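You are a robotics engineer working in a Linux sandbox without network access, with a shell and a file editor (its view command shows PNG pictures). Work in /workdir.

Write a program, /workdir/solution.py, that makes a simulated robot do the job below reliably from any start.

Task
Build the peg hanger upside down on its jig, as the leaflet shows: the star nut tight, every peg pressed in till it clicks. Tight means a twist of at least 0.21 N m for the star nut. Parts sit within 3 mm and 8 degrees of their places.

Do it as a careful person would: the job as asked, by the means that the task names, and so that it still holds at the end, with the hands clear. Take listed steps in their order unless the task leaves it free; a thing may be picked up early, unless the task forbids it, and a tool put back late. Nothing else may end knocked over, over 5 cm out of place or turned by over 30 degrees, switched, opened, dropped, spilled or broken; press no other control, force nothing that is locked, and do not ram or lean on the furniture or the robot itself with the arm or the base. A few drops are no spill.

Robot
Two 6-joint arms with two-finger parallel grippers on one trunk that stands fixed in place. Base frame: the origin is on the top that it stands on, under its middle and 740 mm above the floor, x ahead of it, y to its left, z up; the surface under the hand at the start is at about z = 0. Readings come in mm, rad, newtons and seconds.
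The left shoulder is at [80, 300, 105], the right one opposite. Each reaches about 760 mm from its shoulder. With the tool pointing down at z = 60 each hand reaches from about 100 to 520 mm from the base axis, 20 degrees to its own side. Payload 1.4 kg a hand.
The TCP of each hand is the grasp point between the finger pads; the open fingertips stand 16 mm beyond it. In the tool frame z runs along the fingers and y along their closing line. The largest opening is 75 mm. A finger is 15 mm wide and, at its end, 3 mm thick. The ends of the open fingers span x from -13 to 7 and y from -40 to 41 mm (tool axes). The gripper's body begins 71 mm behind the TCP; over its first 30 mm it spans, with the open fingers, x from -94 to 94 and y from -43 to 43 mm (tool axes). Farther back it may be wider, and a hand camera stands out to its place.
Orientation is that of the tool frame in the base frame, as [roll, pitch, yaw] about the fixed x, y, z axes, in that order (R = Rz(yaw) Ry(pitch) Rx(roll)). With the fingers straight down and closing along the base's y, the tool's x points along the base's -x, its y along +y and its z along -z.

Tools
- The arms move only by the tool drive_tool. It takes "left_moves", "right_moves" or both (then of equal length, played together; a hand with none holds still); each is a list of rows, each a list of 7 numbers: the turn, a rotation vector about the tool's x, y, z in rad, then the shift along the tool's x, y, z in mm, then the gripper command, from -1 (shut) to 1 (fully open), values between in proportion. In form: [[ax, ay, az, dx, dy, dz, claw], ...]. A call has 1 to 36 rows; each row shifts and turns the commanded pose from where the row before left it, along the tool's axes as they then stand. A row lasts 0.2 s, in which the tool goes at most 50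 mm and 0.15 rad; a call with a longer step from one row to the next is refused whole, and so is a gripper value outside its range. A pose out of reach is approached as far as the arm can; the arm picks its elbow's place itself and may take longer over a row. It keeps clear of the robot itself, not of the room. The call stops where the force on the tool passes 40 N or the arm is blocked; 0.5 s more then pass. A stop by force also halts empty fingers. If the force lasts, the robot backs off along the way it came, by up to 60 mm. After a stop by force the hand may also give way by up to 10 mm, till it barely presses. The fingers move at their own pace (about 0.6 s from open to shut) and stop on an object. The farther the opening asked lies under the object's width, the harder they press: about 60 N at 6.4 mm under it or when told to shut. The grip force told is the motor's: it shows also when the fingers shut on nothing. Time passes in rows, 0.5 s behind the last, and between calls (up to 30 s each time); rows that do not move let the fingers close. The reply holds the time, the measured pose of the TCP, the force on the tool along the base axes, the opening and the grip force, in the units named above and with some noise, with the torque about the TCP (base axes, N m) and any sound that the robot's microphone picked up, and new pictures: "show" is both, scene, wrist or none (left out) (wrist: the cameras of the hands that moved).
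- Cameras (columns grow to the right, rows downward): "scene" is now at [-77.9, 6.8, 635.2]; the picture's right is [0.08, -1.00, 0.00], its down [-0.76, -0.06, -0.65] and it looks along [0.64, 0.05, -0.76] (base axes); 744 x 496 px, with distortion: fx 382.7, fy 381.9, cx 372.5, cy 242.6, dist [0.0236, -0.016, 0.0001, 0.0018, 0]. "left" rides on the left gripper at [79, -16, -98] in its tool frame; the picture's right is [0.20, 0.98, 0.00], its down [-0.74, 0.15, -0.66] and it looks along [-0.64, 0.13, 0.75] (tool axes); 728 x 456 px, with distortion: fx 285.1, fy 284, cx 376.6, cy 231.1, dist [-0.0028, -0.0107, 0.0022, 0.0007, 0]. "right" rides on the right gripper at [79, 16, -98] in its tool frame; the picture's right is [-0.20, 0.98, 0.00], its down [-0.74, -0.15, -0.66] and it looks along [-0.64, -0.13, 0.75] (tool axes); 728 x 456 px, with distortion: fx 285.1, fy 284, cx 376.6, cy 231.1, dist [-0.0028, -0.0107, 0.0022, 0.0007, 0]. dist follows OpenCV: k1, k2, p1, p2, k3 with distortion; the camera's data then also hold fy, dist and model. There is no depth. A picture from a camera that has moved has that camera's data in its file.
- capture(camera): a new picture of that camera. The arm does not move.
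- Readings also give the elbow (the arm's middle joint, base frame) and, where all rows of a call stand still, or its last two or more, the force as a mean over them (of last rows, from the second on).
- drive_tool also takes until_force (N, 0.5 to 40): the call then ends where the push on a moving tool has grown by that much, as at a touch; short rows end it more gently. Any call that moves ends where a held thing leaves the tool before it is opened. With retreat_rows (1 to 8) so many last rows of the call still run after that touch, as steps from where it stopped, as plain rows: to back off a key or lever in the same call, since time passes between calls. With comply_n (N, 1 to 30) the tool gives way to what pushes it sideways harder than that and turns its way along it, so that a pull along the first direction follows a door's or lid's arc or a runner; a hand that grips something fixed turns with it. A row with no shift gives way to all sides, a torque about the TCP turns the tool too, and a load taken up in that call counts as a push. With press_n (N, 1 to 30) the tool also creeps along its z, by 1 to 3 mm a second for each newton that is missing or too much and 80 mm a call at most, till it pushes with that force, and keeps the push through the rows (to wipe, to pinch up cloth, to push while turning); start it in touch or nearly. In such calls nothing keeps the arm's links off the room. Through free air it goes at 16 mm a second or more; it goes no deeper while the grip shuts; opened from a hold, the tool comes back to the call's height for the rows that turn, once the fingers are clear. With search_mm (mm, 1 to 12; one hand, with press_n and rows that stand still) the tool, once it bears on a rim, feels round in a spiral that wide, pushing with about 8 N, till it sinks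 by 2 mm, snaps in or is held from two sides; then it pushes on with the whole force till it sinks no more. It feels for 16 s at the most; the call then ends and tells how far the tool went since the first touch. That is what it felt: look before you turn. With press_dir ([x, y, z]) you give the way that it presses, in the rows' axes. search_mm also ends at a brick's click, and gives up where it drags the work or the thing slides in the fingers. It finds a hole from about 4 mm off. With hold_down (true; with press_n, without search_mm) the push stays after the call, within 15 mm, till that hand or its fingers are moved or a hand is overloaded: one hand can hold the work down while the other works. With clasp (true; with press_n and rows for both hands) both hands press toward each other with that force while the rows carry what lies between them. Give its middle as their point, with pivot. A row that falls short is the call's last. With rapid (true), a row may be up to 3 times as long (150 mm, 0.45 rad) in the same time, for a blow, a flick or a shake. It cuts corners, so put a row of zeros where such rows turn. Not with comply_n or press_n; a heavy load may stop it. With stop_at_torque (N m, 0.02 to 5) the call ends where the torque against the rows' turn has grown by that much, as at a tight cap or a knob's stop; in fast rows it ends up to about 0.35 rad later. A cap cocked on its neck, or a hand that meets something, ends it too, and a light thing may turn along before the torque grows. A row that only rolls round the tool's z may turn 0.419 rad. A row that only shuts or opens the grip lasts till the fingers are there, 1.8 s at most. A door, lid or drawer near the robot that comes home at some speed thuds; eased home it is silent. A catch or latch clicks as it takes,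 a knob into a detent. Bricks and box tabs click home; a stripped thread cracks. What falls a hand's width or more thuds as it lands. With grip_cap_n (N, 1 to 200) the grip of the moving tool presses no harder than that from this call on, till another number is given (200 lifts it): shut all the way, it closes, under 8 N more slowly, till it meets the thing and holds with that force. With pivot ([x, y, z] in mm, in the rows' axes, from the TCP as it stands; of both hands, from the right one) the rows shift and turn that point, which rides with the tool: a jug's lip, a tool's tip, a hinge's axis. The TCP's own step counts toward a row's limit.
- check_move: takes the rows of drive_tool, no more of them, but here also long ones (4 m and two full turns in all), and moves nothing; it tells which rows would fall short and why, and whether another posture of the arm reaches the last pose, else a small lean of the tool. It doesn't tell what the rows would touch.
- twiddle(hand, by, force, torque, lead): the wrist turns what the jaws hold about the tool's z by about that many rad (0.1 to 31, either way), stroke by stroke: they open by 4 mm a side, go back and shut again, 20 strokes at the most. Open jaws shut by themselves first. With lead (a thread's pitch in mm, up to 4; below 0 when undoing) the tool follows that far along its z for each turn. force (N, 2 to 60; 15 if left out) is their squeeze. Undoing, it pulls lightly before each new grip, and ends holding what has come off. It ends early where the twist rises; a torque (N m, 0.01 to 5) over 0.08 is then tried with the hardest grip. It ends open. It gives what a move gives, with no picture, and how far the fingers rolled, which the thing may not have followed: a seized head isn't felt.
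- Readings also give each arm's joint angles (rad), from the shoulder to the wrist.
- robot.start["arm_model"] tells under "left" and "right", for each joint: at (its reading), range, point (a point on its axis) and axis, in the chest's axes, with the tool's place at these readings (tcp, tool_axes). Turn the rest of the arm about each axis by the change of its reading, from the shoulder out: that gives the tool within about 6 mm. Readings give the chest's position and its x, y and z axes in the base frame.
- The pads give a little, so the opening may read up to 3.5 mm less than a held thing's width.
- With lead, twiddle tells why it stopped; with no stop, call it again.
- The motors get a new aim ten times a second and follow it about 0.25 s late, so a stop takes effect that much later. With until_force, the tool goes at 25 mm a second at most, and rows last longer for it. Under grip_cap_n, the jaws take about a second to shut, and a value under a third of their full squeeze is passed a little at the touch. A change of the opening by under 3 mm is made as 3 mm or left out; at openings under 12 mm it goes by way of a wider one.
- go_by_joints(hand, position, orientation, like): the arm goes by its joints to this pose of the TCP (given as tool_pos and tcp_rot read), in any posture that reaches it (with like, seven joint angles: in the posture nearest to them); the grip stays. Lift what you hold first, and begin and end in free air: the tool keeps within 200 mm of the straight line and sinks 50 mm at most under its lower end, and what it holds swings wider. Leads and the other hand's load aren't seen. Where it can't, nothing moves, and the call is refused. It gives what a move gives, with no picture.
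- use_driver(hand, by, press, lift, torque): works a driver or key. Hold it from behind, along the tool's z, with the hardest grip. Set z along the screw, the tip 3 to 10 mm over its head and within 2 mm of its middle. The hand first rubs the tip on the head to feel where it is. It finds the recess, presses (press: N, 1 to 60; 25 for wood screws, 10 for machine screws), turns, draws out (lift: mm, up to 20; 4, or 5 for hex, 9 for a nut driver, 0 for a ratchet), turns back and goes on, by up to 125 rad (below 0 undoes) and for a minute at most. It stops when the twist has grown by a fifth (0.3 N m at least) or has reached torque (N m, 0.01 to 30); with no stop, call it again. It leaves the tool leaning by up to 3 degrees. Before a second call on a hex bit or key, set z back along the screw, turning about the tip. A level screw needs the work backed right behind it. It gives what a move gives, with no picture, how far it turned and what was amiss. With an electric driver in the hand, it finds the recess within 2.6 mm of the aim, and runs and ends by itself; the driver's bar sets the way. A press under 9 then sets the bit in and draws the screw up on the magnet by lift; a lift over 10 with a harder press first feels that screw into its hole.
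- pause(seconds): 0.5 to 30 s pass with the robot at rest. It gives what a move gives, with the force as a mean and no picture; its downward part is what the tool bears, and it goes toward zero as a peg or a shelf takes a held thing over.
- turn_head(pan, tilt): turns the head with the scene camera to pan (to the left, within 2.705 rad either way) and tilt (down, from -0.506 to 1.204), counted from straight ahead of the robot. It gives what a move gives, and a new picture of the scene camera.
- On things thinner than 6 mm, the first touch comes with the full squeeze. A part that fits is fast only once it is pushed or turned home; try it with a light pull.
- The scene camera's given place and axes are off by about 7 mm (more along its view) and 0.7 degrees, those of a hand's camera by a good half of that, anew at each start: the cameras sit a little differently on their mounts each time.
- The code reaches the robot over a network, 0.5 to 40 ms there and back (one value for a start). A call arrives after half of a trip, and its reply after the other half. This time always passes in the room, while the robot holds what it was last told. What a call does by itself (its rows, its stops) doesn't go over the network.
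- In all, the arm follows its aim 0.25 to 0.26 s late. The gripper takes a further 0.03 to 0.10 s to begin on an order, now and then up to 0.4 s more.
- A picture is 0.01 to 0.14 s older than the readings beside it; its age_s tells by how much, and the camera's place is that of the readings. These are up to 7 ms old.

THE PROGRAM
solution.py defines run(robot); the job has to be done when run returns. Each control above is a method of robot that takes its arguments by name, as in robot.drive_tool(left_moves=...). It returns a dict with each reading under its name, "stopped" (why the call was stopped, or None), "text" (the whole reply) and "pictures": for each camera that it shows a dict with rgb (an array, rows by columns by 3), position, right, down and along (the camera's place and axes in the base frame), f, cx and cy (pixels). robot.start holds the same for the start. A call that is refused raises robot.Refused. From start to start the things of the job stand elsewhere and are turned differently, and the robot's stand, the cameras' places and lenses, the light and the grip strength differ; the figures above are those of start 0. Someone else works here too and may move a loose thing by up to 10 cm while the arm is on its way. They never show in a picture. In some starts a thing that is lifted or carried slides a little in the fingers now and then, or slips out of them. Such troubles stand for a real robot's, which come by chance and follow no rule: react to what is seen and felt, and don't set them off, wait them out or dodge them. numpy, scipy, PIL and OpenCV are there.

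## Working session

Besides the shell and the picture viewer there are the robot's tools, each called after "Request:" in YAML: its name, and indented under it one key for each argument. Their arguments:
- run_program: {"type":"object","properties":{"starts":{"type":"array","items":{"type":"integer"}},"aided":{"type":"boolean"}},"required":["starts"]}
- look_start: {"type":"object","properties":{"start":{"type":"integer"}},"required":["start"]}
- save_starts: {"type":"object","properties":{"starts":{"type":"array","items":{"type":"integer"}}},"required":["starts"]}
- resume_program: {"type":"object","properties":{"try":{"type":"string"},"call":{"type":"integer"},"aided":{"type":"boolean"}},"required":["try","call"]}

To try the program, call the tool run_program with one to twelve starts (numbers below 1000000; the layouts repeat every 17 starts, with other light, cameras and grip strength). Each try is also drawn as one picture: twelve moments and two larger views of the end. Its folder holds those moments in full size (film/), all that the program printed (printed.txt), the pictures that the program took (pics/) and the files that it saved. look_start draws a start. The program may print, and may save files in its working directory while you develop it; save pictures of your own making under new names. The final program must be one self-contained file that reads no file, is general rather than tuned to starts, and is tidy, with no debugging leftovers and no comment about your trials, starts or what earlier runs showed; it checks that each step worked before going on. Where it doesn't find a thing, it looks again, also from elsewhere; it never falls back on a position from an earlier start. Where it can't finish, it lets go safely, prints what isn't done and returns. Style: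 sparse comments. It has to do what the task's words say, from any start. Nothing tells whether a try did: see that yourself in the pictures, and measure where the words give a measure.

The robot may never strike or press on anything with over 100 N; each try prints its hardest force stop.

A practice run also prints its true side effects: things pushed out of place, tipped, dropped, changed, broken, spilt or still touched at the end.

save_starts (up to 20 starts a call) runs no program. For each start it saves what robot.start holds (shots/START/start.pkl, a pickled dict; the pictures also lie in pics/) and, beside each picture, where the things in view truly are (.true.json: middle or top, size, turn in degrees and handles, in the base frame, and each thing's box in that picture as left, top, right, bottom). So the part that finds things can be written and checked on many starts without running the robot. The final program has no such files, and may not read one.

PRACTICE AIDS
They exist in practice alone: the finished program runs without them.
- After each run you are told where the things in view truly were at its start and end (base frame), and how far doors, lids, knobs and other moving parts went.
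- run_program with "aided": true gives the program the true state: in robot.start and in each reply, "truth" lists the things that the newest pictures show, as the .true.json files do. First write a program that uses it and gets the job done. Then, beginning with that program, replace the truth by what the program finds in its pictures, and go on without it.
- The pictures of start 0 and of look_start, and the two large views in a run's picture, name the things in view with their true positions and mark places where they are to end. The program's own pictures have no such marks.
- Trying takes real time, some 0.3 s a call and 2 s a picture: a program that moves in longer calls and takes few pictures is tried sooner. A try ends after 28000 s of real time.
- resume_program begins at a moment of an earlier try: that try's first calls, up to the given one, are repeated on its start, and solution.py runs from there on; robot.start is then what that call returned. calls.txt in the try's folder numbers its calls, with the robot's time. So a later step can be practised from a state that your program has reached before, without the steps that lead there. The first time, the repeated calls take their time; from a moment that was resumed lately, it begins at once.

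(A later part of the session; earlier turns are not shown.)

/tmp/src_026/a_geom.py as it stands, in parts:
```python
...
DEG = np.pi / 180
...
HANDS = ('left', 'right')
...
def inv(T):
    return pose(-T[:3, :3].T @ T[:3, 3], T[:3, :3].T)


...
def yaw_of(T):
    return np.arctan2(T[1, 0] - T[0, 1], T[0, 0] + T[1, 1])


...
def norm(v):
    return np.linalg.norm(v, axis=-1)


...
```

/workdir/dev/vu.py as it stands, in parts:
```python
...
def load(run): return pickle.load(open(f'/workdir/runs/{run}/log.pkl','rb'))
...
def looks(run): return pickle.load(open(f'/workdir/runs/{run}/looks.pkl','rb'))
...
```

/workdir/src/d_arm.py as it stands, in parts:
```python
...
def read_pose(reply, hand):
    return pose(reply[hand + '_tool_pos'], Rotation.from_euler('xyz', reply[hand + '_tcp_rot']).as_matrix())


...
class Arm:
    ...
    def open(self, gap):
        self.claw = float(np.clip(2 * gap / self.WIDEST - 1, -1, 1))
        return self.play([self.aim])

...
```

Request:
run_program:
  starts: [66,67,62,54,55,57,59,53,65,64,63,56]
  aided: true

```text
start 66: the program ran to its end; ended at 1117 s after 1003 calls; force stops 0; side effects: none; picture: runs/027_start66/film.png
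truly, at the start (base frame, mm): hanger arm middle [523.0, 191.0, 9.0], turned -44.0 degrees; hanger arm middle [377.0, 271.0, 9.0], turned -39.0 degrees; hanger arm middle [636.0, 281.0, 9.0], turned 136.0 degrees; hanger arm middle [563.0, 241.0, 9.0], turned -39.0 degrees; lock disc middle [674.0, 125.0, 9.0], turned -131.0 degrees; large yellow peg middle [125.0, -61.0, 43.0], turned -102.0 degrees; small red peg middle [136.0, -10.0, 34.0], turned -102.0 degrees; large yellow peg middle [187.0, -20.0, 43.0], turned -102.0 degrees; small red peg middle [115.0, -112.0, 34.0], turned -102.0 degrees; large yellow peg middle [238.0, -31.0, 43.0], turned -102.0 degrees; small red peg middle [176.0, -71.0, 34.0], turned -102.0 degrees; large yellow peg middle [217.0, -133.0, 43.0], turned -102.0 degrees; small red peg middle [227.0, -82.0, 34.0], turned -102.0 degrees; star nut middle [257.0, -214.0, 17.0], turned -144.0 degrees; green peg middle [166.0, -122.0, 39.0], turned -102.0 degrees; hanger hub middle [332.0, 92.0, 72.0], turned -90.0 degrees
truly, at the end (base frame, mm): hanger arm middle [332.0, 3.0, 102.0], turned -89.0 degrees; hanger arm middle [333.0, 181.0, 102.0], turned 90.0 degrees; hanger arm middle [244.0, 93.0, 102.0], turned -180.0 degrees; hanger arm middle [421.0, 93.0, 102.0], turned 0.0 degrees; lock disc middle [333.0, 93.0, 116.0], turned -167.0 degrees; large yellow peg middle [422.0, 93.0, 139.0], turned -5.0 degrees; small red peg middle [482.0, 93.0, 131.0], turned 0.0 degrees; large yellow peg middle [333.0, 182.0, 139.0], turned -92.0 degrees; small red peg middle [183.0, 93.0, 131.0], turned 180.0 degrees; large yellow peg middle [332.0, 3.0, 139.0], turned -89.0 degrees; small red peg middle [333.0, 242.0, 131.0], turned -90.0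 degrees; large yellow peg middle [243.0, 93.0, 139.0], turned 0.0 degrees; small red peg middle [333.0, -58.0, 131.0], turned -90.0 degrees; star nut middle [332.0, 93.0, 141.0], turned 140.0 degrees; green peg middle [333.0, 93.0, 182.0], turned -90.0 degrees; hanger hub middle [332.0, 93.0, 72.0], turned -91.0 degrees
Trying again: the yellow peg does not click in
The peg hanger is built.

start 67: the program ran to its end; ended at 2036 s after 1881 calls; force stops 0; side effects: none; picture: runs/027_start67/film.png
truly, at the start (base frame, mm): hanger arm middle [481.0, 301.0, 9.0], turned -68.0 degrees; hanger arm middle [542.0, 402.0, 9.0], turned -70.0 degrees; hanger arm middle [618.0, 433.0, 9.0], turned 140.0 degrees; hanger arm middle [687.0, 460.0, 9.0], turned -32.0 degrees; lock disc middle [739.0, 201.0, 9.0], turned -132.0 degrees; large yellow peg middle [186.0, 49.0, 43.0], turned -115.0 degrees; small red peg middle [208.0, 96.0, 34.0], turned -115.0 degrees; large yellow peg middle [255.0, 74.0, 43.0], turned -115.0 degrees; small red peg middle [164.0, 2.0, 34.0], turned -115.0 degrees; large yellow peg middle [302.0, 52.0, 43.0], turned -115.0 degrees; small red peg middle [233.0, 27.0, 34.0], turned -115.0 degrees; large yellow peg middle [258.0, -42.0, 43.0], turned -115.0 degrees; small red peg middle [280.0, 5.0, 34.0], turned -115.0 degrees; star nut middle [379.0, -105.0, 17.0], turned -131.0 degrees; green peg middle [211.0, -20.0, 39.0], turned -115.0 degrees; leaflet middle [579.0, -139.0, 133.0], turned -132.0 degrees
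truly, at the end (base frame, mm): hanger arm middle [403.0, 251.0, 102.0], turned 91.0 degrees; hanger arm middle [404.0, 74.0, 102.0], turned -89.0 degrees; hanger arm middle [315.0, 162.0, 102.0], turned -179.0 degrees; hanger arm middle [492.0, 163.0, 102.0], turned 0.0 degrees; lock disc middle [404.0, 162.0, 116.0], turned -167.0 degrees; large yellow peg middle [403.0, 252.0, 139.0], turned -91.0 degrees; small red peg middle [402.0, 312.0, 131.0], turned -90.0 degrees; large yellow peg middle [493.0, 163.0, 139.0], turned 0.0 degrees; small red peg middle [404.0, 12.0, 131.0], turned -90.0 degrees; large yellow peg middle [314.0, 162.0, 139.0], turned 178.0 degrees; small red peg middle [254.0, 162.0, 131.0], turned -179.0 degrees; large yellow peg middle [404.0, 73.0, 140.0], turned -90.0 degrees; small red peg middle [554.0, 163.0, 131.0], turned 178.0 degrees; star nut middle [404.0, 163.0, 141.0], turned -118.0 degrees; green peg middle [404.0, 163.0, 182.0], turned -90.0 degrees; hanger hub middle [404.0, 163.0, 72.0], turned -90.0 degrees
Trying again: the hanger arm is not where it seemed to be
Trying again: out of the left arm's reach
Trying again: the lock disc is not where it was
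Trying again: the lock disc does not go down on its seat
Trying again: the red peg does not go into the stand
Trying again: the red peg does not go into the stand
Trying again: the red peg does not go into the stand
Trying again: out of the left arm's reach
The peg hanger is built.

start 62: the program ran to its end; ended at 1239 s after 1129 calls; force stops 0; side effects: none; picture: runs/027_start62/film.png
truly, at the start (base frame, mm): hanger arm middle [326.0, 223.0, 9.0], turned -9.0 degrees; hanger arm middle [306.0, 289.0, 9.0], turned -11.0 degrees; hanger arm middle [215.0, 372.0, 9.0], turned -156.0 degrees; hanger arm middle [427.0, 439.0, 9.0], turned -14.0 degrees; lock disc middle [476.0, 241.0, 9.0], turned -97.0 degrees; large yellow peg middle [188.0, -249.0, 43.0], turned -127.0 degrees; small red peg middle [220.0, -208.0, 34.0], turned -127.0 degrees; large yellow peg middle [261.0, -239.0, 43.0], turned -127.0 degrees; small red peg middle [157.0, -291.0, 34.0], turned -127.0 degrees; large yellow peg middle [303.0, -271.0, 43.0], turned -127.0 degrees; small red peg middle [230.0, -281.0, 34.0], turned -127.0 degrees; large yellow peg middle [240.0, -354.0, 43.0], turned -127.0 degrees; small red peg middle [271.0, -312.0, 34.0], turned -127.0 degrees; star nut middle [442.0, -276.0, 17.0], turned -97.0 degrees; green peg middle [199.0, -322.0, 39.0], turned -127.0 degrees; peg stand middle [230.0, -281.0, 8.0], turned -127.0 degrees
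truly, at the end (base frame, mm): hanger arm middle [381.0, -13.0, 102.0], turned -45.0 degrees; hanger arm middle [256.0, -13.0, 102.0], turned -135.0 degrees; hanger arm middle [257.0, 114.0, 102.0], turned 135.0 degrees; hanger arm middle [383.0, 112.0, 102.0], turned 44.0 degrees; lock disc middle [319.0, 50.0, 116.0], turned -131.0 degrees; large yellow peg middle [384.0, 112.0, 139.0], turned -136.0 degrees; small red peg middle [424.0, -57.0, 130.0], turned -45.0 degrees; large yellow peg middle [256.0, 114.0, 139.0], turned -46.0 degrees; small red peg middle [427.0, 155.0, 131.0], turned 43.0 degrees; large yellow peg middle [382.0, -14.0, 139.0], turned -46.0 degrees; small red peg middle [214.0, 157.0, 130.0], turned -46.0 degrees; large yellow peg middle [255.0, -13.0, 139.0], turned -135.0 degrees; small red peg middle [213.0, -56.0, 130.0], turned -135.0 degrees; star nut middle [320.0, 50.0, 141.0], turned -74.0 degrees; green peg middle [320.0, 51.0, 182.0], turned -137.0 degrees; peg stand middle [230.0, -282.0, 8.0], turned -127.0 degrees
Trying again: the red peg does not go into the stand
The peg hanger is built.

start 54: the program ran to its end; ended at 1000 s after 877 calls; force stops 0; side effects: none; picture: runs/027_start54/film.png
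truly, at the start (base frame, mm): hanger arm middle [319.0, -109.0, 9.0], turned 2.0 degrees; hanger arm middle [334.0, 24.0, 9.0], turned -1.0 degrees; hanger arm middle [334.0, 79.0, 9.0], turned 178.0 degrees; hanger arm middle [308.0, 180.0, 9.0], turned 0.0 degrees; lock disc middle [460.0, -62.0, 9.0], turned -110.0 degrees; large yellow peg middle [253.0, -540.0, 43.0], turned -80.0 degrees; small red peg middle [243.0, -489.0, 34.0], turned -80.0 degrees; large yellow peg middle [295.0, -479.0, 43.0], turned -80.0 degrees; small red peg middle [262.0, -591.0, 34.0], turned -80.0 degrees; large yellow peg middle [346.0, -470.0, 43.0], turned -80.0 degrees; small red peg middle [304.0, -530.0, 34.0], turned -80.0 degrees; large yellow peg middle [364.0, -572.0, 43.0], turned -80.0 degrees; small red peg middle [355.0, -521.0, 34.0], turned -80.0 degrees; star nut middle [491.0, -453.0, 17.0], turned -107.0 degrees; green peg middle [313.0, -582.0, 39.0], turned -80.0 degrees; peg stand middle [304.0, -530.0, 8.0], turned -80.0 degrees
truly, at the end (base frame, mm): hanger arm middle [258.0, -312.0, 102.0], turned -135.0 degrees; hanger arm middle [384.0, -187.0, 102.0], turned 45.0 degrees; hanger arm middle [257.0, -186.0, 102.0], turned 136.0 degrees; hanger arm middle [383.0, -312.0, 102.0], turned -45.0 degrees; lock disc middle [320.0, -249.0, 116.0], turned -109.0 degrees; large yellow peg middle [384.0, -186.0, 139.0], turned 45.0 degrees; small red peg middle [215.0, -356.0, 132.0], turned -135.0 degrees; large yellow peg middle [257.0, -313.0, 139.0], turned -134.0 degrees; small red peg middle [427.0, -144.0, 131.0], turned 44.0 degrees; large yellow peg middle [257.0, -185.0, 139.0], turned -45.0 degrees; small red peg middle [426.0, -355.0, 131.0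], turned -45.0 degrees; large yellow peg middle [383.0, -313.0, 139.0], turned -45.0 degrees; small red peg middle [214.0, -143.0, 131.0], turned -45.0 degrees; star nut middle [320.0, -249.0, 141.0], turned -137.0 degrees; green peg middle [320.0, -249.0, 182.0], turned -46.0 degrees; hanger hub middle [320.0, -249.0, 72.0], turned -45.0 degrees
The peg hanger is built.

start 55: the program ran to its end; ended at 1284 s after 1169 calls; force stops 0; side effects: none; picture: runs/027_start55/film.png
truly, at the start (base frame, mm): hanger arm middle [276.0, 231.0, 9.0], turned -4.0 degrees; hanger arm middle [271.0, 300.0, 9.0], turned 26.0 degrees; hanger arm middle [311.0, 391.0, 9.0], turned -170.0 degrees; hanger arm middle [303.0, 484.0, 9.0], turned 23.0 degrees; lock disc middle [466.0, 240.0, 9.0], turned -64.0 degrees; large yellow peg middle [169.0, -272.0, 43.0], turned -72.0 degrees; small red peg middle [153.0, -222.0, 34.0], turned -72.0 degrees; large yellow peg middle [203.0, -207.0, 43.0], turned -72.0 degrees; small red peg middle [185.0, -321.0, 34.0], turned -72.0 degrees; large yellow peg middle [253.0, -191.0, 43.0], turned -72.0 degrees; small red peg middle [219.0, -256.0, 34.0], turned -72.0 degrees; large yellow peg middle [284.0, -290.0, 43.0], turned -72.0 degrees; small red peg middle [268.0, -240.0, 34.0], turned -72.0 degrees; star nut middle [418.0, -255.0, 17.0], turned -73.0 degrees; green peg middle [234.0, -306.0, 39.0], turned -72.0 degrees; peg stand middle [219.0, -256.0, 8.0], turned -72.0 degrees
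truly, at the end (base frame, mm): hanger arm middle [384.0, 113.0, 102.0], turned 45.0 degrees; hanger arm middle [258.0, -12.0, 102.0], turned -134.0 degrees; hanger arm middle [258.0, 114.0, 102.0], turned 135.0 degrees; hanger arm middle [383.0, -12.0, 102.0], turned -45.0 degrees; lock disc middle [319.0, 51.0, 116.0], turned -103.0 degrees; large yellow peg middle [257.0, 115.0, 139.0], turned -45.0 degrees; small red peg middle [427.0, 156.0, 131.0], turned 43.0 degrees; large yellow peg middle [257.0, -13.0, 139.0], turned -133.0 degrees; small red peg middle [215.0, -56.0, 130.0], turned 47.0 degrees; large yellow peg middle [384.0, -13.0, 139.0], turned -46.0 degrees; small red peg middle [215.0, 157.0, 130.0], turned 134.0 degrees; large yellow peg middle [384.0, 114.0, 139.0], turned -131.0 degrees; small red peg middle [426.0, -55.0, 130.0], turned -46.0 degrees; star nut middle [320.0, 51.0, 141.0], turned -54.0 degrees; green peg middle [320.0, 51.0, 182.0], turned 43.0 degrees; peg stand middle [220.0, -255.0, 8.0], turned -73.0 degrees
Trying again: the star nut is not where it was
Trying again: the yellow peg does not click in
Trying again: out of the right arm's reach
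Trying again: out of the left arm's reach
The peg hanger is built.

start 57: the program ran to its end; ended at 1073 s after 969 calls; force stops 0; side effects: none; picture: runs/027_start57/film.png
truly, at the start (base frame, mm): hanger arm middle [281.0, 243.0, 9.0], turned -3.0 degrees; hanger arm middle [240.0, 293.0, 9.0], turned -9.0 degrees; hanger arm middle [273.0, 380.0, 9.0], turned 170.0 degrees; hanger arm middle [229.0, 466.0, 9.0], turned -17.0 degrees; lock disc middle [466.0, 314.0, 9.0], turned -110.0 degrees; large yellow peg middle [245.0, -226.0, 43.0], turned -55.0 degrees; small red peg middle [215.0, -184.0, 34.0], turned -55.0 degrees; large yellow peg middle [258.0, -154.0, 43.0], turned -55.0 degrees; small red peg middle [275.0, -269.0, 34.0], turned -55.0 degrees; large yellow peg middle [300.0, -124.0, 43.0], turned -55.0 degrees; small red peg middle [288.0, -196.0, 34.0], turned -55.0 degrees; large yellow peg middle [360.0, -209.0, 43.0], turned -55.0 degrees; small red peg middle [330.0, -166.0, 34.0], turned -55.0 degrees; star nut middle [532.0, -146.0, 17.0], turned -79.0 degrees; green peg middle [318.0, -239.0, 39.0], turned -55.0 degrees; peg stand middle [288.0, -196.0, 8.0], turned -55.0 degrees
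truly, at the end (base frame, mm): hanger arm middle [382.0, 113.0, 102.0], turned 45.0 degrees; hanger arm middle [257.0, -12.0, 102.0], turned -134.0 degrees; hanger arm middle [256.0, 113.0, 102.0], turned 136.0 degrees; hanger arm middle [382.0, -12.0, 102.0], turned -45.0 degrees; lock disc middle [319.0, 51.0, 116.0], turned 175.0 degrees; large yellow peg middle [383.0, 114.0, 139.0], turned 46.0 degrees; small red peg middle [426.0, 156.0, 131.0], turned 45.0 degrees; large yellow peg middle [383.0, -13.0, 139.0], turned -46.0 degrees; small red peg middle [215.0, -56.0, 131.0], turned 46.0 degrees; large yellow peg middle [256.0, 114.0, 139.0], turned -45.0 degrees; small red peg middle [426.0, -55.0, 131.0], turned -46.0 degrees; large yellow peg middle [256.0, -13.0, 139.0], turned 45.0 degrees; small red peg middle [212.0, 155.0, 130.0], turned -45.0 degrees; star nut middle [320.0, 51.0, 141.0], turned -73.0 degrees; green peg middle [319.0, 51.0, 182.0], turned -45.0 degrees; peg stand middle [287.0, -197.0, 8.0], turned -55.0 degrees
Trying again: the lock disc is not where it was
The peg hanger is built.

start 59: the program ran to its end; ended at 1148 s after 1057 calls; force stops 0; side effects: none; picture: runs/027_start59/film.png
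truly, at the start (base frame, mm): hanger arm middle [311.0, 229.0, 9.0], turned -11.0 degrees; hanger arm middle [397.0, 297.0, 9.0], turned 0.0 degrees; hanger arm middle [221.0, 354.0, 9.0], turned 153.0 degrees; hanger arm middle [312.0, 477.0, 9.0], turned -21.0 degrees; lock disc middle [542.0, 284.0, 9.0], turned -115.0 degrees; large yellow peg middle [182.0, -275.0, 43.0], turned -103.0 degrees; small red peg middle [194.0, -225.0, 34.0], turned -103.0 degrees; large yellow peg middle [245.0, -237.0, 43.0], turned -103.0 degrees; small red peg middle [171.0, -326.0, 34.0], turned -103.0 degrees; large yellow peg middle [296.0, -248.0, 43.0], turned -103.0 degrees; small red peg middle [233.0, -287.0, 34.0], turned -103.0 degrees; large yellow peg middle [272.0, -350.0, 43.0], turned -103.0 degrees; small red peg middle [284.0, -299.0, 34.0], turned -103.0 degrees; star nut middle [465.0, -114.0, 17.0], turned -110.0 degrees; green peg middle [221.0, -338.0, 39.0], turned -103.0 degrees; peg stand middle [233.0, -287.0, 8.0], turned -103.0 degrees
truly, at the end (base frame, mm): hanger arm middle [383.0, -12.0, 102.0], turned -45.0 degrees; hanger arm middle [256.0, -12.0, 102.0], turned -135.0 degrees; hanger arm middle [257.0, 114.0, 102.0], turned 135.0 degrees; hanger arm middle [383.0, 113.0, 102.0], turned 45.0 degrees; lock disc middle [320.0, 51.0, 116.0], turned -159.0 degrees; large yellow peg middle [384.0, 114.0, 139.0], turned 45.0 degrees; small red peg middle [427.0, 157.0, 131.0], turned 45.0 degrees; large yellow peg middle [256.0, 115.0, 139.0], turned -45.0 degrees; small red peg middle [400.0, -188.0, 7.0], turned 144.0 degrees; large yellow peg middle [384.0, -13.0, 139.0], turned -44.0 degrees; small red peg middle [214.0, -55.0, 131.0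], turned -134.0 degrees; large yellow peg middle [256.0, -13.0, 139.0], turned 52.0 degrees; small red peg middle [426.0, -55.0, 131.0], turned -45.0 degrees; star nut middle [320.0, 51.0, 141.0], turned -137.0 degrees; green peg middle [223.0, -337.0, 39.0], turned -105.0 degrees; peg stand middle [236.0, -287.0, 8.0], turned -105.0 degrees
Trying again: the red peg does not go into the stand
Trying again: no place to put the red peg down
Trying again: no place to put the red peg down
Trying again: no place to put the red peg down
Trying again: no place to put the red peg down
Trying again: no place to put the red peg down
Trying again: no place to put the red peg down
Trying again: no place to put the red peg down
Trying again: no place to put the red peg down
Trying again: no place to put the red peg down
Trying again: no place to put the red peg down
While clearing up: no place to put the red peg down
Not done: red peg, green peg, setting the hanger square on its jig

start 53: the program ran to its end; ended at 1089 s after 933 calls; force stops 0; side effects: none; picture: runs/027_start53/film.png
truly, at the start (base frame, mm): hanger arm middle [422.0, 352.0, 9.0], turned 6.0 degrees; hanger arm middle [261.0, 424.0, 9.0], turned -1.0 degrees; hanger arm middle [223.0, 468.0, 9.0], turned -178.0 degrees; hanger arm middle [307.0, 577.0, 9.0], turned 27.0 degrees; lock disc middle [475.0, 436.0, 9.0], turned -106.0 degrees; large yellow peg middle [163.0, -115.0, 43.0], turned -111.0 degrees; small red peg middle [182.0, -67.0, 34.0], turned -111.0 degrees; large yellow peg middle [230.0, -85.0, 43.0], turned -111.0 degrees; small red peg middle [144.0, -164.0, 34.0], turned -111.0 degrees; large yellow peg middle [279.0, -104.0, 43.0], turned -111.0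 degrees; small red peg middle [212.0, -134.0, 34.0], turned -111.0 degrees; large yellow peg middle [241.0, -201.0, 43.0], turned -111.0 degrees; small red peg middle [260.0, -152.0, 34.0], turned -111.0 degrees; star nut middle [492.0, -132.0, 17.0], turned -81.0 degrees; green peg middle [193.0, -182.0, 39.0], turned -111.0 degrees; hanger hub middle [320.0, 150.0, 72.0], turned -45.0 degrees
truly, at the end (base frame, mm): hanger arm middle [382.0, 87.0, 102.0], turned -45.0 degrees; hanger arm middle [383.0, 213.0, 102.0], turned 45.0 degrees; hanger arm middle [258.0, 214.0, 102.0], turned 135.0 degrees; hanger arm middle [257.0, 87.0, 102.0], turned -135.0 degrees; lock disc middle [320.0, 151.0, 116.0], turned -154.0 degrees; large yellow peg middle [384.0, 214.0, 139.0], turned -135.0 degrees; small red peg middle [214.0, 44.0, 131.0], turned -135.0 degrees; large yellow peg middle [257.0, 215.0, 139.0], turned -46.0 degrees; small red peg middle [425.0, 43.0, 131.0], turned -46.0 degrees; large yellow peg middle [256.0, 87.0, 139.0], turned -136.0 degrees; small red peg middle [426.0, 256.0, 131.0], turned -135.0 degrees; large yellow peg middle [383.0, 86.0, 139.0], turned -46.0 degrees; small red peg middle [215.0, 258.0, 131.0], turned -46.0 degrees; star nut middle [320.0, 151.0, 141.0], turned -96.0 degrees; green peg middle [321.0, 150.0, 182.0], turned -135.0 degrees; hanger hub middle [320.0, 151.0, 72.0], turned -46.0 degrees
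Trying again: the star nut is not where it was
Trying again: the star nut is not where it was
The peg hanger is built.

start 65: the program ran to its end; ended at 1098 s after 1005 calls; force stops 0; side effects: none; picture: runs/027_start65/film.png
truly, at the start (base frame, mm): hanger arm middle [298.0, 239.0, 9.0], turned -30.0 degrees; hanger arm middle [279.0, 327.0, 9.0], turned 7.0 degrees; hanger arm middle [306.0, 401.0, 9.0], turned -178.0 degrees; hanger arm middle [376.0, 467.0, 9.0], turned 15.0 degrees; lock disc middle [483.0, 237.0, 9.0], turned -74.0 degrees; large yellow peg middle [164.0, -148.0, 43.0], turned -98.0 degrees; small red peg middle [171.0, -97.0, 34.0], turned -98.0 degrees; large yellow peg middle [223.0, -104.0, 43.0], turned -98.0 degrees; small red peg middle [157.0, -200.0, 34.0], turned -98.0 degrees; large yellow peg middle [274.0, -110.0, 43.0], turned -98.0 degrees; small red peg middle [216.0, -155.0, 34.0], turned -98.0 degrees; large yellow peg middle [260.0, -213.0, 43.0], turned -98.0 degrees; small red peg middle [267.0, -162.0, 34.0], turned -98.0 degrees; star nut middle [492.0, -91.0, 17.0], turned -82.0 degrees; green peg middle [209.0, -207.0, 39.0], turned -98.0 degrees; peg stand middle [216.0, -155.0, 8.0], turned -98.0 degrees
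truly, at the end (base frame, mm): hanger arm middle [383.0, -13.0, 102.0], turned -45.0 degrees; hanger arm middle [257.0, -12.0, 102.0], turned -135.0 degrees; hanger arm middle [259.0, 114.0, 102.0], turned 134.0 degrees; hanger arm middle [384.0, 112.0, 102.0], turned 45.0 degrees; lock disc middle [321.0, 50.0, 116.0], turned -130.0 degrees; large yellow peg middle [385.0, 113.0, 139.0], turned -136.0 degrees; small red peg middle [216.0, 158.0, 131.0], turned -46.0 degrees; large yellow peg middle [258.0, 115.0, 139.0], turned -49.0 degrees; small red peg middle [427.0, 155.0, 131.0], turned 44.0 degrees; large yellow peg middle [256.0, -13.0, 139.0], turned -135.0 degrees; small red peg middle [426.0, -56.0, 131.0], turned -45.0 degrees; large yellow peg middle [384.0, -14.0, 139.0], turned -45.0 degrees; small red peg middle [214.0, -56.0, 130.0], turned -134.0 degrees; star nut middle [320.0, 51.0, 141.0], turned -135.0 degrees; green peg middle [320.0, 51.0, 182.0], turned -46.0 degrees; peg stand middle [217.0, -156.0, 8.0], turned -98.0 degrees
The peg hanger is built.

start 64: the program ran to its end; ended at 989 s after 887 calls; force stops 0; side effects: none; picture: runs/027_start64/film.png
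truly, at the start (base frame, mm): hanger arm middle [237.0, 224.0, 9.0], turned 25.0 degrees; hanger arm middle [325.0, 297.0, 9.0], turned -4.0 degrees; hanger arm middle [291.0, 360.0, 9.0], turned -164.0 degrees; hanger arm middle [417.0, 458.0, 9.0], turned -16.0 degrees; lock disc middle [475.0, 279.0, 9.0], turned -59.0 degrees; large yellow peg middle [265.0, -278.0, 43.0], turned -114.0 degrees; small red peg middle [286.0, -230.0, 34.0], turned -114.0 degrees; large yellow peg middle [333.0, -251.0, 43.0], turned -114.0 degrees; small red peg middle [244.0, -325.0, 34.0], turned -114.0 degrees; large yellow peg middle [381.0, -272.0, 43.0], turned -114.0 degrees; small red peg middle [312.0, -299.0, 34.0], turned -114.0 degrees; large yellow peg middle [339.0, -367.0, 43.0], turned -114.0 degrees; small red peg middle [360.0, -320.0, 34.0], turned -114.0 degrees; star nut middle [485.0, -187.0, 17.0], turned -66.0 degrees; green peg middle [292.0, -346.0, 39.0], turned -114.0 degrees; peg stand middle [312.0, -299.0, 8.0], turned -114.0 degrees
truly, at the end (base frame, mm): hanger arm middle [383.0, 114.0, 102.0], turned 45.0 degrees; hanger arm middle [258.0, -13.0, 102.0], turned -134.0 degrees; hanger arm middle [257.0, 113.0, 102.0], turned 136.0 degrees; hanger arm middle [383.0, -12.0, 102.0], turned -45.0 degrees; lock disc middle [320.0, 51.0, 116.0], turned -83.0 degrees; large yellow peg middle [257.0, -13.0, 139.0], turned -129.0 degrees; small red peg middle [426.0, 157.0, 130.0], turned -135.0 degrees; large yellow peg middle [256.0, 114.0, 139.0], turned -44.0 degrees; small red peg middle [215.0, -56.0, 131.0], turned -134.0 degrees; large yellow peg middle [384.0, 115.0, 139.0], turned -136.0 degrees; small red peg middle [426.0, -55.0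, 131.0], turned -45.0 degrees; large yellow peg middle [383.0, -12.0, 139.0], turned -46.0 degrees; small red peg middle [213.0, 155.0, 131.0], turned -44.0 degrees; star nut middle [320.0, 51.0, 141.0], turned -74.0 degrees; green peg middle [320.0, 51.0, 182.0], turned -46.0 degrees; peg stand middle [311.0, -298.0, 8.0], turned -115.0 degrees
The peg hanger is built.

start 63: the program ran to its end; ended at 1021 s after 900 calls; force stops 0; side effects: none; picture: runs/027_start63/film.png
truly, at the start (base frame, mm): hanger arm middle [207.0, 128.0, 9.0], turned -27.0 degrees; hanger arm middle [333.0, 216.0, 9.0], turned 1.0 degrees; hanger arm middle [396.0, 273.0, 9.0], turned -175.0 degrees; hanger arm middle [427.0, 346.0, 9.0], turned 30.0 degrees; lock disc middle [492.0, 129.0, 9.0], turned -98.0 degrees; large yellow peg middle [271.0, -283.0, 43.0], turned -92.0 degrees; small red peg middle [273.0, -231.0, 34.0], turned -92.0 degrees; large yellow peg middle [325.0, -232.0, 43.0], turned -92.0 degrees; small red peg middle [270.0, -335.0, 34.0], turned -92.0 degrees; large yellow peg middle [377.0, -234.0, 43.0], turned -92.0 degrees; small red peg middle [323.0, -284.0, 34.0], turned -92.0 degrees; large yellow peg middle [374.0, -338.0, 43.0], turned -92.0 degrees; small red peg middle [375.0, -286.0, 34.0], turned -92.0 degrees; star nut middle [516.0, -292.0, 17.0], turned -53.0 degrees; green peg middle [322.0, -336.0, 39.0], turned -92.0 degrees; peg stand middle [323.0, -284.0, 8.0], turned -92.0 degrees
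truly, at the end (base frame, mm): hanger arm middle [383.0, 14.0, 102.0], turned 45.0 degrees; hanger arm middle [257.0, -111.0, 102.0], turned -135.0 degrees; hanger arm middle [257.0, 14.0, 102.0], turned 135.0 degrees; hanger arm middle [384.0, -112.0, 102.0], turned -44.0 degrees; lock disc middle [321.0, -49.0, 116.0], turned -127.0 degrees; large yellow peg middle [257.0, -112.0, 139.0], turned -130.0 degrees; small red peg middle [426.0, 58.0, 130.0], turned -135.0 degrees; large yellow peg middle [384.0, 15.0, 139.0], turned -129.0 degrees; small red peg middle [214.0, -155.0, 131.0], turned 45.0 degrees; large yellow peg middle [384.0, -112.0, 139.0], turned -44.0 degrees; small red peg middle [214.0, 57.0, 131.0], turned -45.0 degrees; large yellow peg middle [257.0, 14.0, 139.0], turned -45.0 degrees; small red peg middle [427.0, -154.0, 130.0], turned -44.0 degrees; star nut middle [320.0, -49.0, 141.0], turned -52.0 degrees; green peg middle [320.0, -49.0, 182.0], turned -45.0 degrees; peg stand middle [324.0, -285.0, 8.0], turned -92.0 degrees
Trying again: the star nut is not where it was
The peg hanger is built.

start 56: the program ran to its end; ended at 1086 s after 975 calls; force stops 0; side effects: none; picture: runs/027_start56/film.png
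truly, at the start (base frame, mm): hanger arm middle [208.0, 150.0, 9.0], turned 3.0 degrees; hanger arm middle [216.0, 213.0, 9.0], turned -3.0 degrees; hanger arm middle [319.0, 277.0, 9.0], turned 174.0 degrees; hanger arm middle [338.0, 383.0, 9.0], turned 0.0 degrees; lock disc middle [454.0, 196.0, 9.0], turned -90.0 degrees; large yellow peg middle [250.0, -336.0, 43.0], turned -72.0 degrees; small red peg middle [234.0, -286.0, 34.0], turned -72.0 degrees; large yellow peg middle [284.0, -271.0, 43.0], turned -72.0 degrees; small red peg middle [265.0, -385.0, 34.0], turned -72.0 degrees; large yellow peg middle [333.0, -255.0, 43.0], turned -72.0 degrees; small red peg middle [299.0, -320.0, 34.0], turned -72.0 degrees; large yellow peg middle [365.0, -354.0, 43.0], turned -72.0 degrees; small red peg middle [349.0, -305.0, 34.0], turned -72.0 degrees; star nut middle [459.0, -256.0, 17.0], turned -108.0 degrees; green peg middle [315.0, -370.0, 39.0], turned -72.0 degrees; peg stand middle [299.0, -320.0, 8.0], turned -72.0 degrees
truly, at the end (base frame, mm): hanger arm middle [383.0, 13.0, 102.0], turned 45.0 degrees; hanger arm middle [256.0, -111.0, 102.0], turned -136.0 degrees; hanger arm middle [257.0, 13.0, 102.0], turned 136.0 degrees; hanger arm middle [382.0, -113.0, 102.0], turned -45.0 degrees; lock disc middle [320.0, -50.0, 116.0], turned -170.0 degrees; large yellow peg middle [383.0, 14.0, 139.0], turned 50.0 degrees; small red peg middle [212.0, -154.0, 130.0], turned 45.0 degrees; large yellow peg middle [255.0, -112.0, 139.0], turned 45.0 degrees; small red peg middle [426.0, 57.0, 131.0], turned 46.0 degrees; large yellow peg middle [256.0, 14.0, 139.0], turned -45.0 degrees; small red peg middle [425.0, -157.0, 131.0], turned -45.0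 degrees; large yellow peg middle [383.0, -114.0, 139.0], turned -46.0 degrees; small red peg middle [213.0, 56.0, 131.0], turned -44.0 degrees; star nut middle [320.0, -50.0, 141.0], turned -131.0 degrees; green peg middle [320.0, -49.0, 182.0], turned -46.0 degrees; peg stand middle [298.0, -321.0, 8.0], turned -73.0 degrees
Trying again: the left arm was stopped on its way
Trying again: the left arm was stopped on its way
Trying again: the left arm was stopped on its way
Trying again: the left arm was stopped on its way
Trying again: the left arm was stopped on its way
Trying again: the left arm was stopped on its way
Trying again: the left arm was stopped on its way
Trying again: the left arm was stopped on its way
Trying again: the left arm was stopped on its way
The peg hanger is built.
```

```bash
cd /workdir && cat dev/tr.sh dev/tf.sh dev/show.py; python - <<'EOF'
import pickle
C=pickle.load(open('runs/027_start63/calls.pkl','rb'))
for i,(t,kw,r) in enumerate(C):
    if i>600 and 'truth' in r and r['truth']:
        print(i,t,type(r['truth']),str(r['truth'])[:900]); break
print(sum('truth' in r for _,_,r in C), len(C))
EOF
for s in 63 64 59 56 66; do echo == $s; grep -E "PICK.*(yellow)" runs/027_start$s/trace.txt | cut -c1-150; done
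```

```text
#!/bin/bash
# tr.sh run [lo hi]
awk -F'[][]' -v lo=${2:-0} -v hi=${3:-99999} '$2>=lo && $2<=hi' /workdir/runs/$1/trace.txt | egrep -v "track miss|look#|settle|hold moved|^\[[0-9]+\] +\. " | cut -c1-${W:-230}
#!/bin/bash
awk -F'[][]' -v lo=${2:-0} -v hi=${3:-99999} '$2>=lo && $2<=hi' /workdir/runs/$1/trace.txt | cut -c1-${W:-200}
exec(open('/workdir/dev/vu.py').read())
# show.py run look[:kind[:half]] ...
L=looks(sys.argv[1]); ims=[]
for a in sys.argv[2:]:
    p=a.split(':'); v,B=unpack(L[int(p[0])])
    if len(p)==1: im=draw(v,B,1)
    else:
        kind=p[1].rstrip('*'); c=[b for b in B if b.kind.startswith(kind) and b.held==p[1].endswith('*')]
        b=min(c,key=lambda b:norm(b.in_camera(v)[:3,3])); half=int(p[2]) if len(p)>2 else 90
        im=around(v,B,apply(v.T@b.in_camera(v),b.shape.middle),half,max(2,round(300/half)))
    ims.append(im)
mont(ims,'/tmp/s.png',3 if len(ims)>4 else 2,640)
601 drive_tool <class 'list'> [{'name': 'hanger arm', 'centre': [384.0, 13.0, 102.0], 'size': [146.0, 16.0, 18.0], 'yaw': 45.0, 'tilt': 0, 'foot_top_z': [93.0, 111.0]}, {'name': 'hanger arm', 'centre': [257.0, -112.0, 102.0], 'size': [146.0, 16.0, 18.0], 'yaw': -135.0, 'tilt': 0, 'foot_top_z': [93.0, 111.0]}, {'name': 'hanger arm', 'centre': [258.0, 13.0, 102.0], 'size': [146.0, 16.0, 18.0], 'yaw': 135.0, 'tilt': 0, 'foot_top_z': [93.0, 111.0]}, {'name': 'hanger arm', 'centre': [384.0, -113.0, 102.0], 'size': [146.0, 16.0, 18.0], 'yaw': -45.0, 'tilt': 0, 'foot_top_z': [93.0, 111.0]}, {'name': 'lock disc', 'centre': [321.0, -50.0, 116.0], 'size': [80.0, 80.0, 18.0], 'yaw': -127.0, 'tilt': 0, 'foot_top_z': [107.0, 125.0]}, {'name': 'large yellow peg', 'centre': [257.0, -111.0, 139.0], 'size': [15.0, 18.0, 75.0], 'yaw': -130.0, 'tilt': 3, 'foot_top_z': [101.0, 177.0]}, {'name':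 'small red peg', 'centre': [273.0, -231.0,
900 900
== 63
[475] PICK right yellow[367, -342, 15]87 lean 20 w 13.7 at [ 0.0  3.0 31.4] heading -90 real 699
[521] PICK right yellow[265, -284, 15]86 lean 15 w 16 at [-2.5  0.0 31.7] heading 0 real 761
[570] PICK right yellow[371, -237, 15]84 lean 15 w 13.7 at [ 0.0  2.5 31.7] heading -90 real 824
[614] PICK right yellow[318, -235, 15]87 lean 20 w 16 at [-3.0  0.0 31.4] heading 0 real 892
== 64
[433] PICK right yellow[339, -373, 15]67 lean 20 w 13.7 at [ 0.0  3.0 31.4] heading -90 real 655
[488] PICK right yellow[333, -259, 15]65 lean 20 w 13.7 at [ 0.0  3.0 31.4] heading -90 real 728
[533] PICK right yellow[383, -278, 15]67 lean 35 w 16 at [-4.3  0.0 30.5] heading 0 real 791
[577] PICK right yellow[265, -283, 15]65 lean 15 w 16 at [-2.5  0.0 31.7] heading 0 real 865
== 59
[506] PICK right yellow[237, -239, 15]78 lean 20 w 13.7 at [ 0.0  3.0 31.4] heading -90 real 734
[555] PICK left yellow[173, -277, 15]75 lean 40 w 16 at [ 4.6 -0.0 30.1] heading 180 real 801
[605] PICK right yellow[259, -351, 15]77 lean 15 w 16 at [ 2.5 -0.0 31.7] heading 180 real 872
[654] PICK right yellow[284, -251, 15]75 lean 20 w 13.7 at [ 0.0  3.0 31.4] heading -90 real 939
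== 56
[523] PICK right yellow[362, -361, 15]106 lean 20 w 13.7 at [ 0.0  3.0 31.4] heading -90 real 756
[567] PICK right yellow[334, -260, 15]106 lean 15 w 13.7 at [ 0.0  2.5 31.7] heading -90 real 819
[611] PICK right yellow[247, -340, 15]107 lean 20 w 16 at [ 3.0 -0.0 31.4] heading 180 real 884
[655] PICK right yellow[281, -277, 15]107 lean 10 w 16 at [ 2.0 -0.0 31.9] heading 180 real 950
== 66
[487] PICK right yellow[214, -134, 15]79 lean 20 w 13.7 at [ 0.0  3.0 31.4] heading -90 real 734
[535] PICK left yellow[121, -60, 15]77 lean 20 w 16 at [ 3.0 -0.0 31.4] heading 180 real 805
[584] PICK right yellow[234, -31, 15]79 lean 50 w 16 at [-5.2  0.0 39.7] heading 0 real 874
[633] PICK left yellow[183, -21, 15]78 lean 15 w 13.7 at [ 0.0  2.5 31.7] heading -90 real 950
```

```bash
cd /workdir && cat > dev/pegt.py <<'EOF'
exec(open('/workdir/dev/vu.py').read())
# pegt.py run lo hi colour: truth of the peg nearest to the hand, whenever it changes
run,lo,hi,col=sys.argv[1],int(sys.argv[2]),int(sys.argv[3]),sys.argv[4]
C=pickle.load(open(f'/workdir/runs/{run}/calls.pkl','rb')); last=None; hand='right'
for i in range(lo,min(hi,len(C))):
    t,kw,r=C[i]
    for h in HANDS:
        if h+'_moves' in kw: hand=h
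    P=[x for x in r.get('truth',[]) if col in x['name']]
    if not P or hand+'_tool_pos' not in r: continue
    T=read_pose(r,hand); p=min(P,key=lambda x:norm(np.array(x['centre'])-T[:3,3]))
    s=(p['centre'],p['yaw'],p['tilt'])
    if s!=last: print(i+1,t[:5],*s,'| gap',r[hand+'_finger_gap'],'tool yaw',round(np.degrees(np.arctan2(T[1,1],T[0,1])),1),'F',r[hand+'_force'],'snap'*('snap' in r['text']))
    last=s
EOF
python dev/pegt.py 027_start63 521 570 yellow; dev/tf.sh 027_start63 521 570 | grep -v "track miss" | cut -c1-190
```

```text
522 drive [258.0, 15.0, 139.0] -46.0 1 | gap 33.1 tool yaw 133.8 F [-0.3, 0.4, 0.9] 
523 drive [271.0, -283.0, 43.0] -92.0 0 | gap 33.1 tool yaw 177.2 F [-1.3, -1.0, -2.6] 
532 drive [273.0, -282.0, 43.0] -91.0 2 | gap 16.1 tool yaw 179.3 F [1.4, -1.0, 0.9] 
533 drive [273.0, -282.0, 55.0] -90.0 2 | gap 16.1 tool yaw 179.2 F [-0.3, 0.2, -1.0] 
534 drive [273.0, -282.0, 87.0] -90.0 2 | gap 16.1 tool yaw 179.3 F [0.0, 0.3, -3.1] 
536 drive [255.0, -116.0, 184.0] -135.0 2 | gap 16.1 tool yaw 134.2 F [0.1, -1.7, -2.1] 
538 drive [259.0, -111.0, 162.0] -135.0 2 | gap 16.1 tool yaw 134.1 F [0.0, 0.0, 0.2] 
539 drive [257.0, -112.0, 156.0] -135.0 2 | gap 16.1 tool yaw 133.8 F [-1.2, -3.0, -3.6] 
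540 drive [258.0, -112.0, 155.0] -135.0 2 | gap 16.1 tool yaw 133.6 F [4.0, 4.3, 3.7] 
543 drive [258.0, -115.0, 153.0] -131.0 3 | gap 16.1 tool yaw 138.1 F [3.8, 4.3, 3.7] 
544 drive [257.0, -117.0, 153.0] -131.0 3 | gap 16.1 tool yaw 138.1 F [-3.2, -4.8, -3.5] 
545 drive [258.0, -116.0, 152.0] -131.0 3 | gap 16.1 tool yaw 138.0 F [1.1, 0.5, 0.4] 
546 drive [257.0, -116.0, 149.0] -131.0 3 | gap 16.1 tool yaw 138.1 F [2.1, 4.2, 3.5] 
549 drive [256.0, -117.0, 149.0] -131.0 3 | gap 16.1 tool yaw 138.3 F [-0.7, -2.4, -3.2] 
550 drive [258.0, -114.0, 152.0] -131.0 3 | gap 16.1 tool yaw 138.4 F [1.0, 2.7, 2.5] 
551 drive [260.0, -113.0, 151.0] -131.0 3 | gap 16.1 tool yaw 138.5 F [-0.9, 0.0, 0.6] 
552 drive [259.0, -113.0, 149.0] -131.0 3 | gap 16.1 tool yaw 138.5 F [-0.2, 1.3, 0.9] 
555 drive [260.0, -113.0, 151.0] -131.0 3 | gap 16.1 tool yaw 138.6 F [4.7, 4.0, 3.8] 
556 drive [258.0, -112.0, 152.0] -130.0 3 | gap 16.1 tool yaw 139.1 F [-0.3, -0.8, -1.2] 
558 drive [257.0, -110.0, 151.0] -130.0 3 | gap 16.1 tool yaw 139.2 F [0.3, -1.4, -0.8] 
559 drive [257.0, -110.0, 149.0] -130.0 3 | gap 16.1 tool yaw 139.2 F [-4.0, -5.0, -4.4] 
560 drive [257.0, -110.0, 147.0] -130.0 3 | gap 16.1 tool yaw 139.3 F [0.0, 0.8, 2.7] 
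562 drive [257.0, -110.0, 146.0] -130.0 3 | gap 16.1 tool yaw 139.3 F [0.2, 0.2, 4.0] 
563 drive [257.0, -110.0, 144.0] -130.0 3 | gap 16.1 tool yaw 139.2 F [0.9, 0.0, 6.2] 
564 drive [257.0, -110.0, 143.0] -130.0 3 | gap 16.1 tool yaw 139.3 F [-1.4, -2.8, 6.9] 
565 drive [257.0, -111.0, 140.0] -130.0 3 | gap 16.1 tool yaw 139.2 F [-0.4, 0.2, 9.8] 
566 drive [257.0, -111.0, 139.0] -130.0 3 | gap 16.1 tool yaw 139.3 F [1.0, 0.1, 17.4] snap
[521] PICK right yellow[265, -284, 15]86 lean 15 w 16 at [-2.5  0.0 31.7] heading 0 real 761
[524] look#69 r cam [-0.9  0.9  0.8 -0.8 -0.4 -0.1] hu:0.65/52 ji:0.67/72 st:0.77/66 ye:0.84/99 ye:0.84/98 ye:0.80/92 re:0.83/36 re:0.82/74 re:0.83/88 re:0.73/70 gr:0.81/80 ba:0.81/49 ba:0.7
[526] look#70 r cam [-0.4  0.1  0.3 -0.2 -0.1  0.0] hu:0.63/41 ji:0.70/53 st:0.77/78 ye:0.00/42 ye:0.83/115 ye:0.83/112 ye:0.80/89 re:0.78/70 re:0.84/94 re:0.82/94 re:0.69/70 gr:0.79/112 ba:
[531]    settle True miss [-0.0  0.5 -1.0] lag [  9.3  -0.8   4.1  -1.6  -2.1 -10.7]
[532]    . shut 16.1 52.4
[535] look#71 r cam [-0.8 -0.0  0.5 -0.2 -0.2  0.0] hu:0.48/34 ji:0.67/49 st:0.73/104 ye:0.83/126 ye:0.82/108 re:0.74/112 re:0.81/110 re:0.82/115 gr:0.80/141 ba:0.72/26 ba:0.72/45 di:0.44/22
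[535]       hold moved (tool axes) [-1.1  0.3 -0.8] [-1.5 -1.6 -0.2] part at [-196.9 -130.2   59.2] [ 2.3 -0.7 44.7]
[537] look#72 r cam [ 0.0 -0.2 -0.4  0.1 -0.1  0.0] hu:0.63/49 ji:0.78/130 st:0.73/41 ye:0.77/126 ye:0.76/80 ye:0.81/70 re:0.81/61 re:0.87/51 re:0.87/18 ba:0.86/149 ba:0.85/138 ba:0.83/145 d
[537]       hold moved (tool axes) [ 0.4  0.1 -0.1] [ 0.1 -0.1 -0.0] part at [-94.8  -0.2 156.2] [-0.5  0.7 -0.2]
[542] look#73 r cam [-0.4  0.2  0.1 -0.1 -0.0 -0.1] hu:0.69/41 ji:0.76/128 st:0.78/49 ye:0.69/136 ye:0.75/90 ye:0.81/98 re:0.83/69 re:0.84/70 re:0.82/37 ba:0.85/162 ba:0.84/139 ba:0.84/155 d
[542]       hold moved (tool axes) [ 0.1  0.1 -0.2] [-0.6 -0.2  0.4] part at [-88.8   0.4 127.6] [ 0.5 -0.2 -0.5]
[544]    settle True miss [-0.6 -0.6 -0.4] lag [ 3.6 -7.0  5.9 -5.1 -2.4 -2.1]
[547]    . dab off [-0.49, 0.53, -2.85] F [2.1 2.1 5.2]
[548] look#74 r cam [-0.4 -0.0  0.2  0.0 -0.0 -0.0] hu:0.74/36 ji:0.72/138 st:0.71/35 ye:0.68/138 ye:0.75/89 ye:0.79/99 re:0.80/68 re:0.83/54 re:0.86/17 ba:0.71/14 ba:0.82/127 ba:0.84/141 ba
[548]       hold moved (tool axes) [ 0.3 -0.0 -0.1] [0.2 0.5 0.5] part at [-90.1  -3.7 118.3] [-0.2  0.4 -0.9]
[550]    settle True miss [-0.9 -0.5  0.5] lag [-1.0 -2.3  0.1 -5.0  3.5  5.2]
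[553]    . dab off [0.49, 0.14, -0.19] F [0.4 2.0 4.2]
[554] look#75 r cam [ 0.3  0.1  0.1 -0.0  0.2 -0.1] hu:0.73/39 ji:0.73/136 st:0.74/33 ye:0.69/138 ye:0.71/89 ye:0.82/100 re:0.79/70 re:0.85/40 ba:0.72/15 ba:0.85/131 ba:0.83/146 ba:0.83/155 
[554]       hold moved (tool axes) [-0.1  0.1  0.3] [-0.1 -0.4  0.6] part at [-88.8  -4.0 121.0] [ 0.0 -0.9 -0.3]
[554]    . rim off [2.79, -2.78, 0.0]
[556]    settle True miss [ 0.7 -0.9  0.7] lag [ 3.1  0.7 -2.9  1.8  0.7 -3.3]
[557] look#76 r cam [-0.4 -0.0  0.1 -0.0 -0.1 -0.0] hu:0.63/49 ji:0.74/138 st:0.77/39 ye:0.67/138 ye:0.73/89 ye:0.84/99 re:0.82/69 re:0.86/26 ba:0.66/23 ba:0.84/132 ba:0.85/151 ba:0.84/155 d
[557]       hold moved (tool axes) [-0.0  0.0 -0.0] [-0.0 -0.0  0.0] part at [-89.0  -1.9 124.5] [ 0.0 -0.2  0.2]
[558]    settle True miss [0.0 0.2 0.5] lag [ 1.3  4.1 -5.2  4.8  1.7 -2.2]
[561]    . dab off [-0.54, -0.08, -1.71] F [ 1.1 -1.1  0.3]
[566]     drive_tool None ['heard: snap']
[568]    PRESS True height 0.4
[570] PICK right yellow[371, -237, 15]84 lean 15 w 13.7 at [ 0.0  2.5 31.7] heading -90 real 824
```

```bash
cd /workdir && dev/tf.sh 027_start63 538 547 | cut -c1-170; sed -n 20,43p dev/vu.py; python - <<'EOF'
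exec(open('/workdir/dev/vu.py').read())
L=looks('027_start63')
for k in range(72,77):
    l=L[k]; T=l['T']@inv(l['mount'])
    print(k,l['n'],'tool yaw',round(np.degrees(np.arctan2(T[1,1],T[0,1])),1),'hub',round(yaw_of(l['hub'])/DEG,1),[(b[0],round(yaw_of((l['T']@b[2]) if b[5] else b[2])/DEG,1)) for b in l['bodies'] if b[0] in('bar','jig') or b[5]])
EOF
```

```text
[539]       track miss [-0.7 -0.6 -1.3 -0.2 -0.0 -0.0] lead [-0.9  0.2 -0.5] F [-1.2 -3.0 -3.6]
[540]       track miss [ 0.5 -0.4 -0.4  0.0 -0.1 -0.2] lead [-0.4  0.5  0.4] F [4.0 4.3 3.7]
[541]       track miss [-0.0  0.2  1.8 -0.0 -0.0 -0.1] lead [-0.8  0.7  0.6] F [1.4 0.9 0.3]
[542] look#73 r cam [-0.4  0.2  0.1 -0.1 -0.0 -0.1] hu:0.69/41 ji:0.76/128 st:0.78/49 ye:0.69/136 ye:0.75/90 ye:0.81/98 re:0.83/69 re:0.84/70 re:0.82/37 ba:0.85/162 ba:0.
[542]       hold moved (tool axes) [ 0.1  0.1 -0.2] [-0.6 -0.2  0.4] part at [-88.8   0.4 127.6] [ 0.5 -0.2 -0.5]
[543]       track miss [ 0.4  1.1 -0.4  0.3  0.0  0.1] lead [-0.7  0.6 -0.4] F [3.8 4.3 3.7]
[544]       track miss [-0.4 -0.5 -0.3 -0.2  0.3 -0.0] lead [-1.1 -0.3 -0.1] F [-3.2 -4.8 -3.5]
[544]    settle True miss [-0.6 -0.6 -0.4] lag [ 3.6 -7.0  5.9 -5.1 -2.4 -2.1]
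[545]       track miss [ 0.7  0.7  1.0  0.0 -0.1 -0.0] lead [-0.9 -0.1 -0.1] F [1.1 0.5 0.4]
[546]       track miss [-0.2  0.3  0.3 -0.2  0.1  0.1] lead [-1.1 -0.2 -0.0] F [2.1 4.2 3.5]
[547]       track miss [-0.6  0.5  2.6  0.0 -0.1  0.1] lead [-1.0 -0.2 -0.0] F [2.1 2.1 5.2]
[547]    . dab off [-0.49, 0.53, -2.85] F [2.1 2.1 5.2]
        p=np.vstack([pts[i] for i in box])
        if len(p):
            lo=np.maximum(p.min(0)-15,0)*sc; hi=(p.max(0)+15)*sc
            im=im[int(lo[1]):int(hi[1]),int(lo[0]):int(hi[0])]
    return im[::-1,::-1].copy() if rot else im
def mont(ims,out,cols,W=None):
    if W: ims=[cv2.resize(i,None,fx=min(W/i.shape[1],W*.75/i.shape[0]),fy=min(W/i.shape[1],W*.75/i.shape[0]),interpolation=cv2.INTER_AREA) for i in ims]
    H=max(i.shape[0] for i in ims); W=max(i.shape[1] for i in ims)
    ims=[cv2.copyMakeBorder(i,0,H-i.shape[0],0,W-i.shape[1],0) for i in ims]
    while len(ims)%cols: ims.append(np.zeros_like(ims[0]))
    cv2.imwrite(out,np.vstack([np.hstack(ims[i:i+cols]) for i in range(0,len(ims),cols)]))
def looks(run): return pickle.load(open(f'/workdir/runs/{run}/looks.pkl','rb'))
def unpack(L):
    v=View.__new__(View); v.rgb=L['rgb'].astype(np.float32); v.K=L['K']; v.dist=L['dist']; v.T=L['T']; v.expected=L['expected']; v.spread=L['spread']
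    v.size=np.array(v.rgb.shape[1::-1]); v.hidden=np.unpackbits(L['hidden'])[:v.rgb.shape[0]*v.rgb.shape[1]].reshape(v.rgb.shape[:2])>0; v.maps={}
    B=[]
    for kind,state,T,exp,slack,held,sup,seen in L['bodies']:
        b=Body(SHAPES[kind],T,slack,held); b.expected=exp; b.kind=kind; b.state=state; b.seen=seen; b.support=sup; B.append(b)
    return v,B
def around(v,B,X,half,sc=5,marks=True):
    u,w=v.project(np.array(X,float)[None])[0]
    im=draw(v,B if marks else [],sc,rot=False)
    x0,y0=int(max(u-half,0)*sc),int(max(w-half*.75,0)*sc)
    return im[y0:y0+int(1.5*half*sc),x0:x0+int(2*half*sc)][::-1,::-1].copy()
72 537 tool yaw 133.5 hub 44.2 [('jig', np.float64(44.3)), ('bar', np.float64(44.3)), ('bar', np.float64(-136.3)), ('bar', np.float64(-45.4)), ('bar', np.float64(134.3)), ('yellow', np.float64(44.0))]
73 542 tool yaw 133.1 hub 44.0 [('jig', np.float64(44.3)), ('bar', np.float64(44.3)), ('bar', np.float64(-136.3)), ('bar', np.float64(-45.4)), ('bar', np.float64(134.3)), ('yellow', np.float64(43.4))]
74 548 tool yaw 137.6 hub 44.1 [('jig', np.float64(44.3)), ('bar', np.float64(44.4)), ('bar', np.float64(-136.3)), ('bar', np.float64(-45.4)), ('bar', np.float64(134.3)), ('yellow', np.float64(43.1))]
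75 554 tool yaw 138.1 hub 43.5 [('jig', np.float64(44.3)), ('bar', np.float64(43.8)), ('bar', np.float64(-136.3)), ('bar', np.float64(-45.5)), ('bar', np.float64(134.2)), ('yellow', np.float64(43.2))]
76 557 tool yaw 138.6 hub 43.5 [('jig', np.float64(44.3)), ('bar', np.float64(44.0)), ('bar', np.float64(-136.3)), ('bar', np.float64(-45.4)), ('bar', np.float64(134.3)), ('yellow', np.float64(43.6))]
```

```bash
cd /workdir && W=400 dev/tf.sh 027_start63 535 557 | grep look | grep -o "ye\*[^ ]*"; python dev/show.py 027_start63 '72:yellow*:110' '73:yellow*:110' '74:yellow*:110' '75:yellow*:110'
```

```text
ye*:0.71/75
ye*:0.74/74
ye*:0.61/78
ye*:0.73/64
ye*:0.73/72
ye*:0.70/72
```

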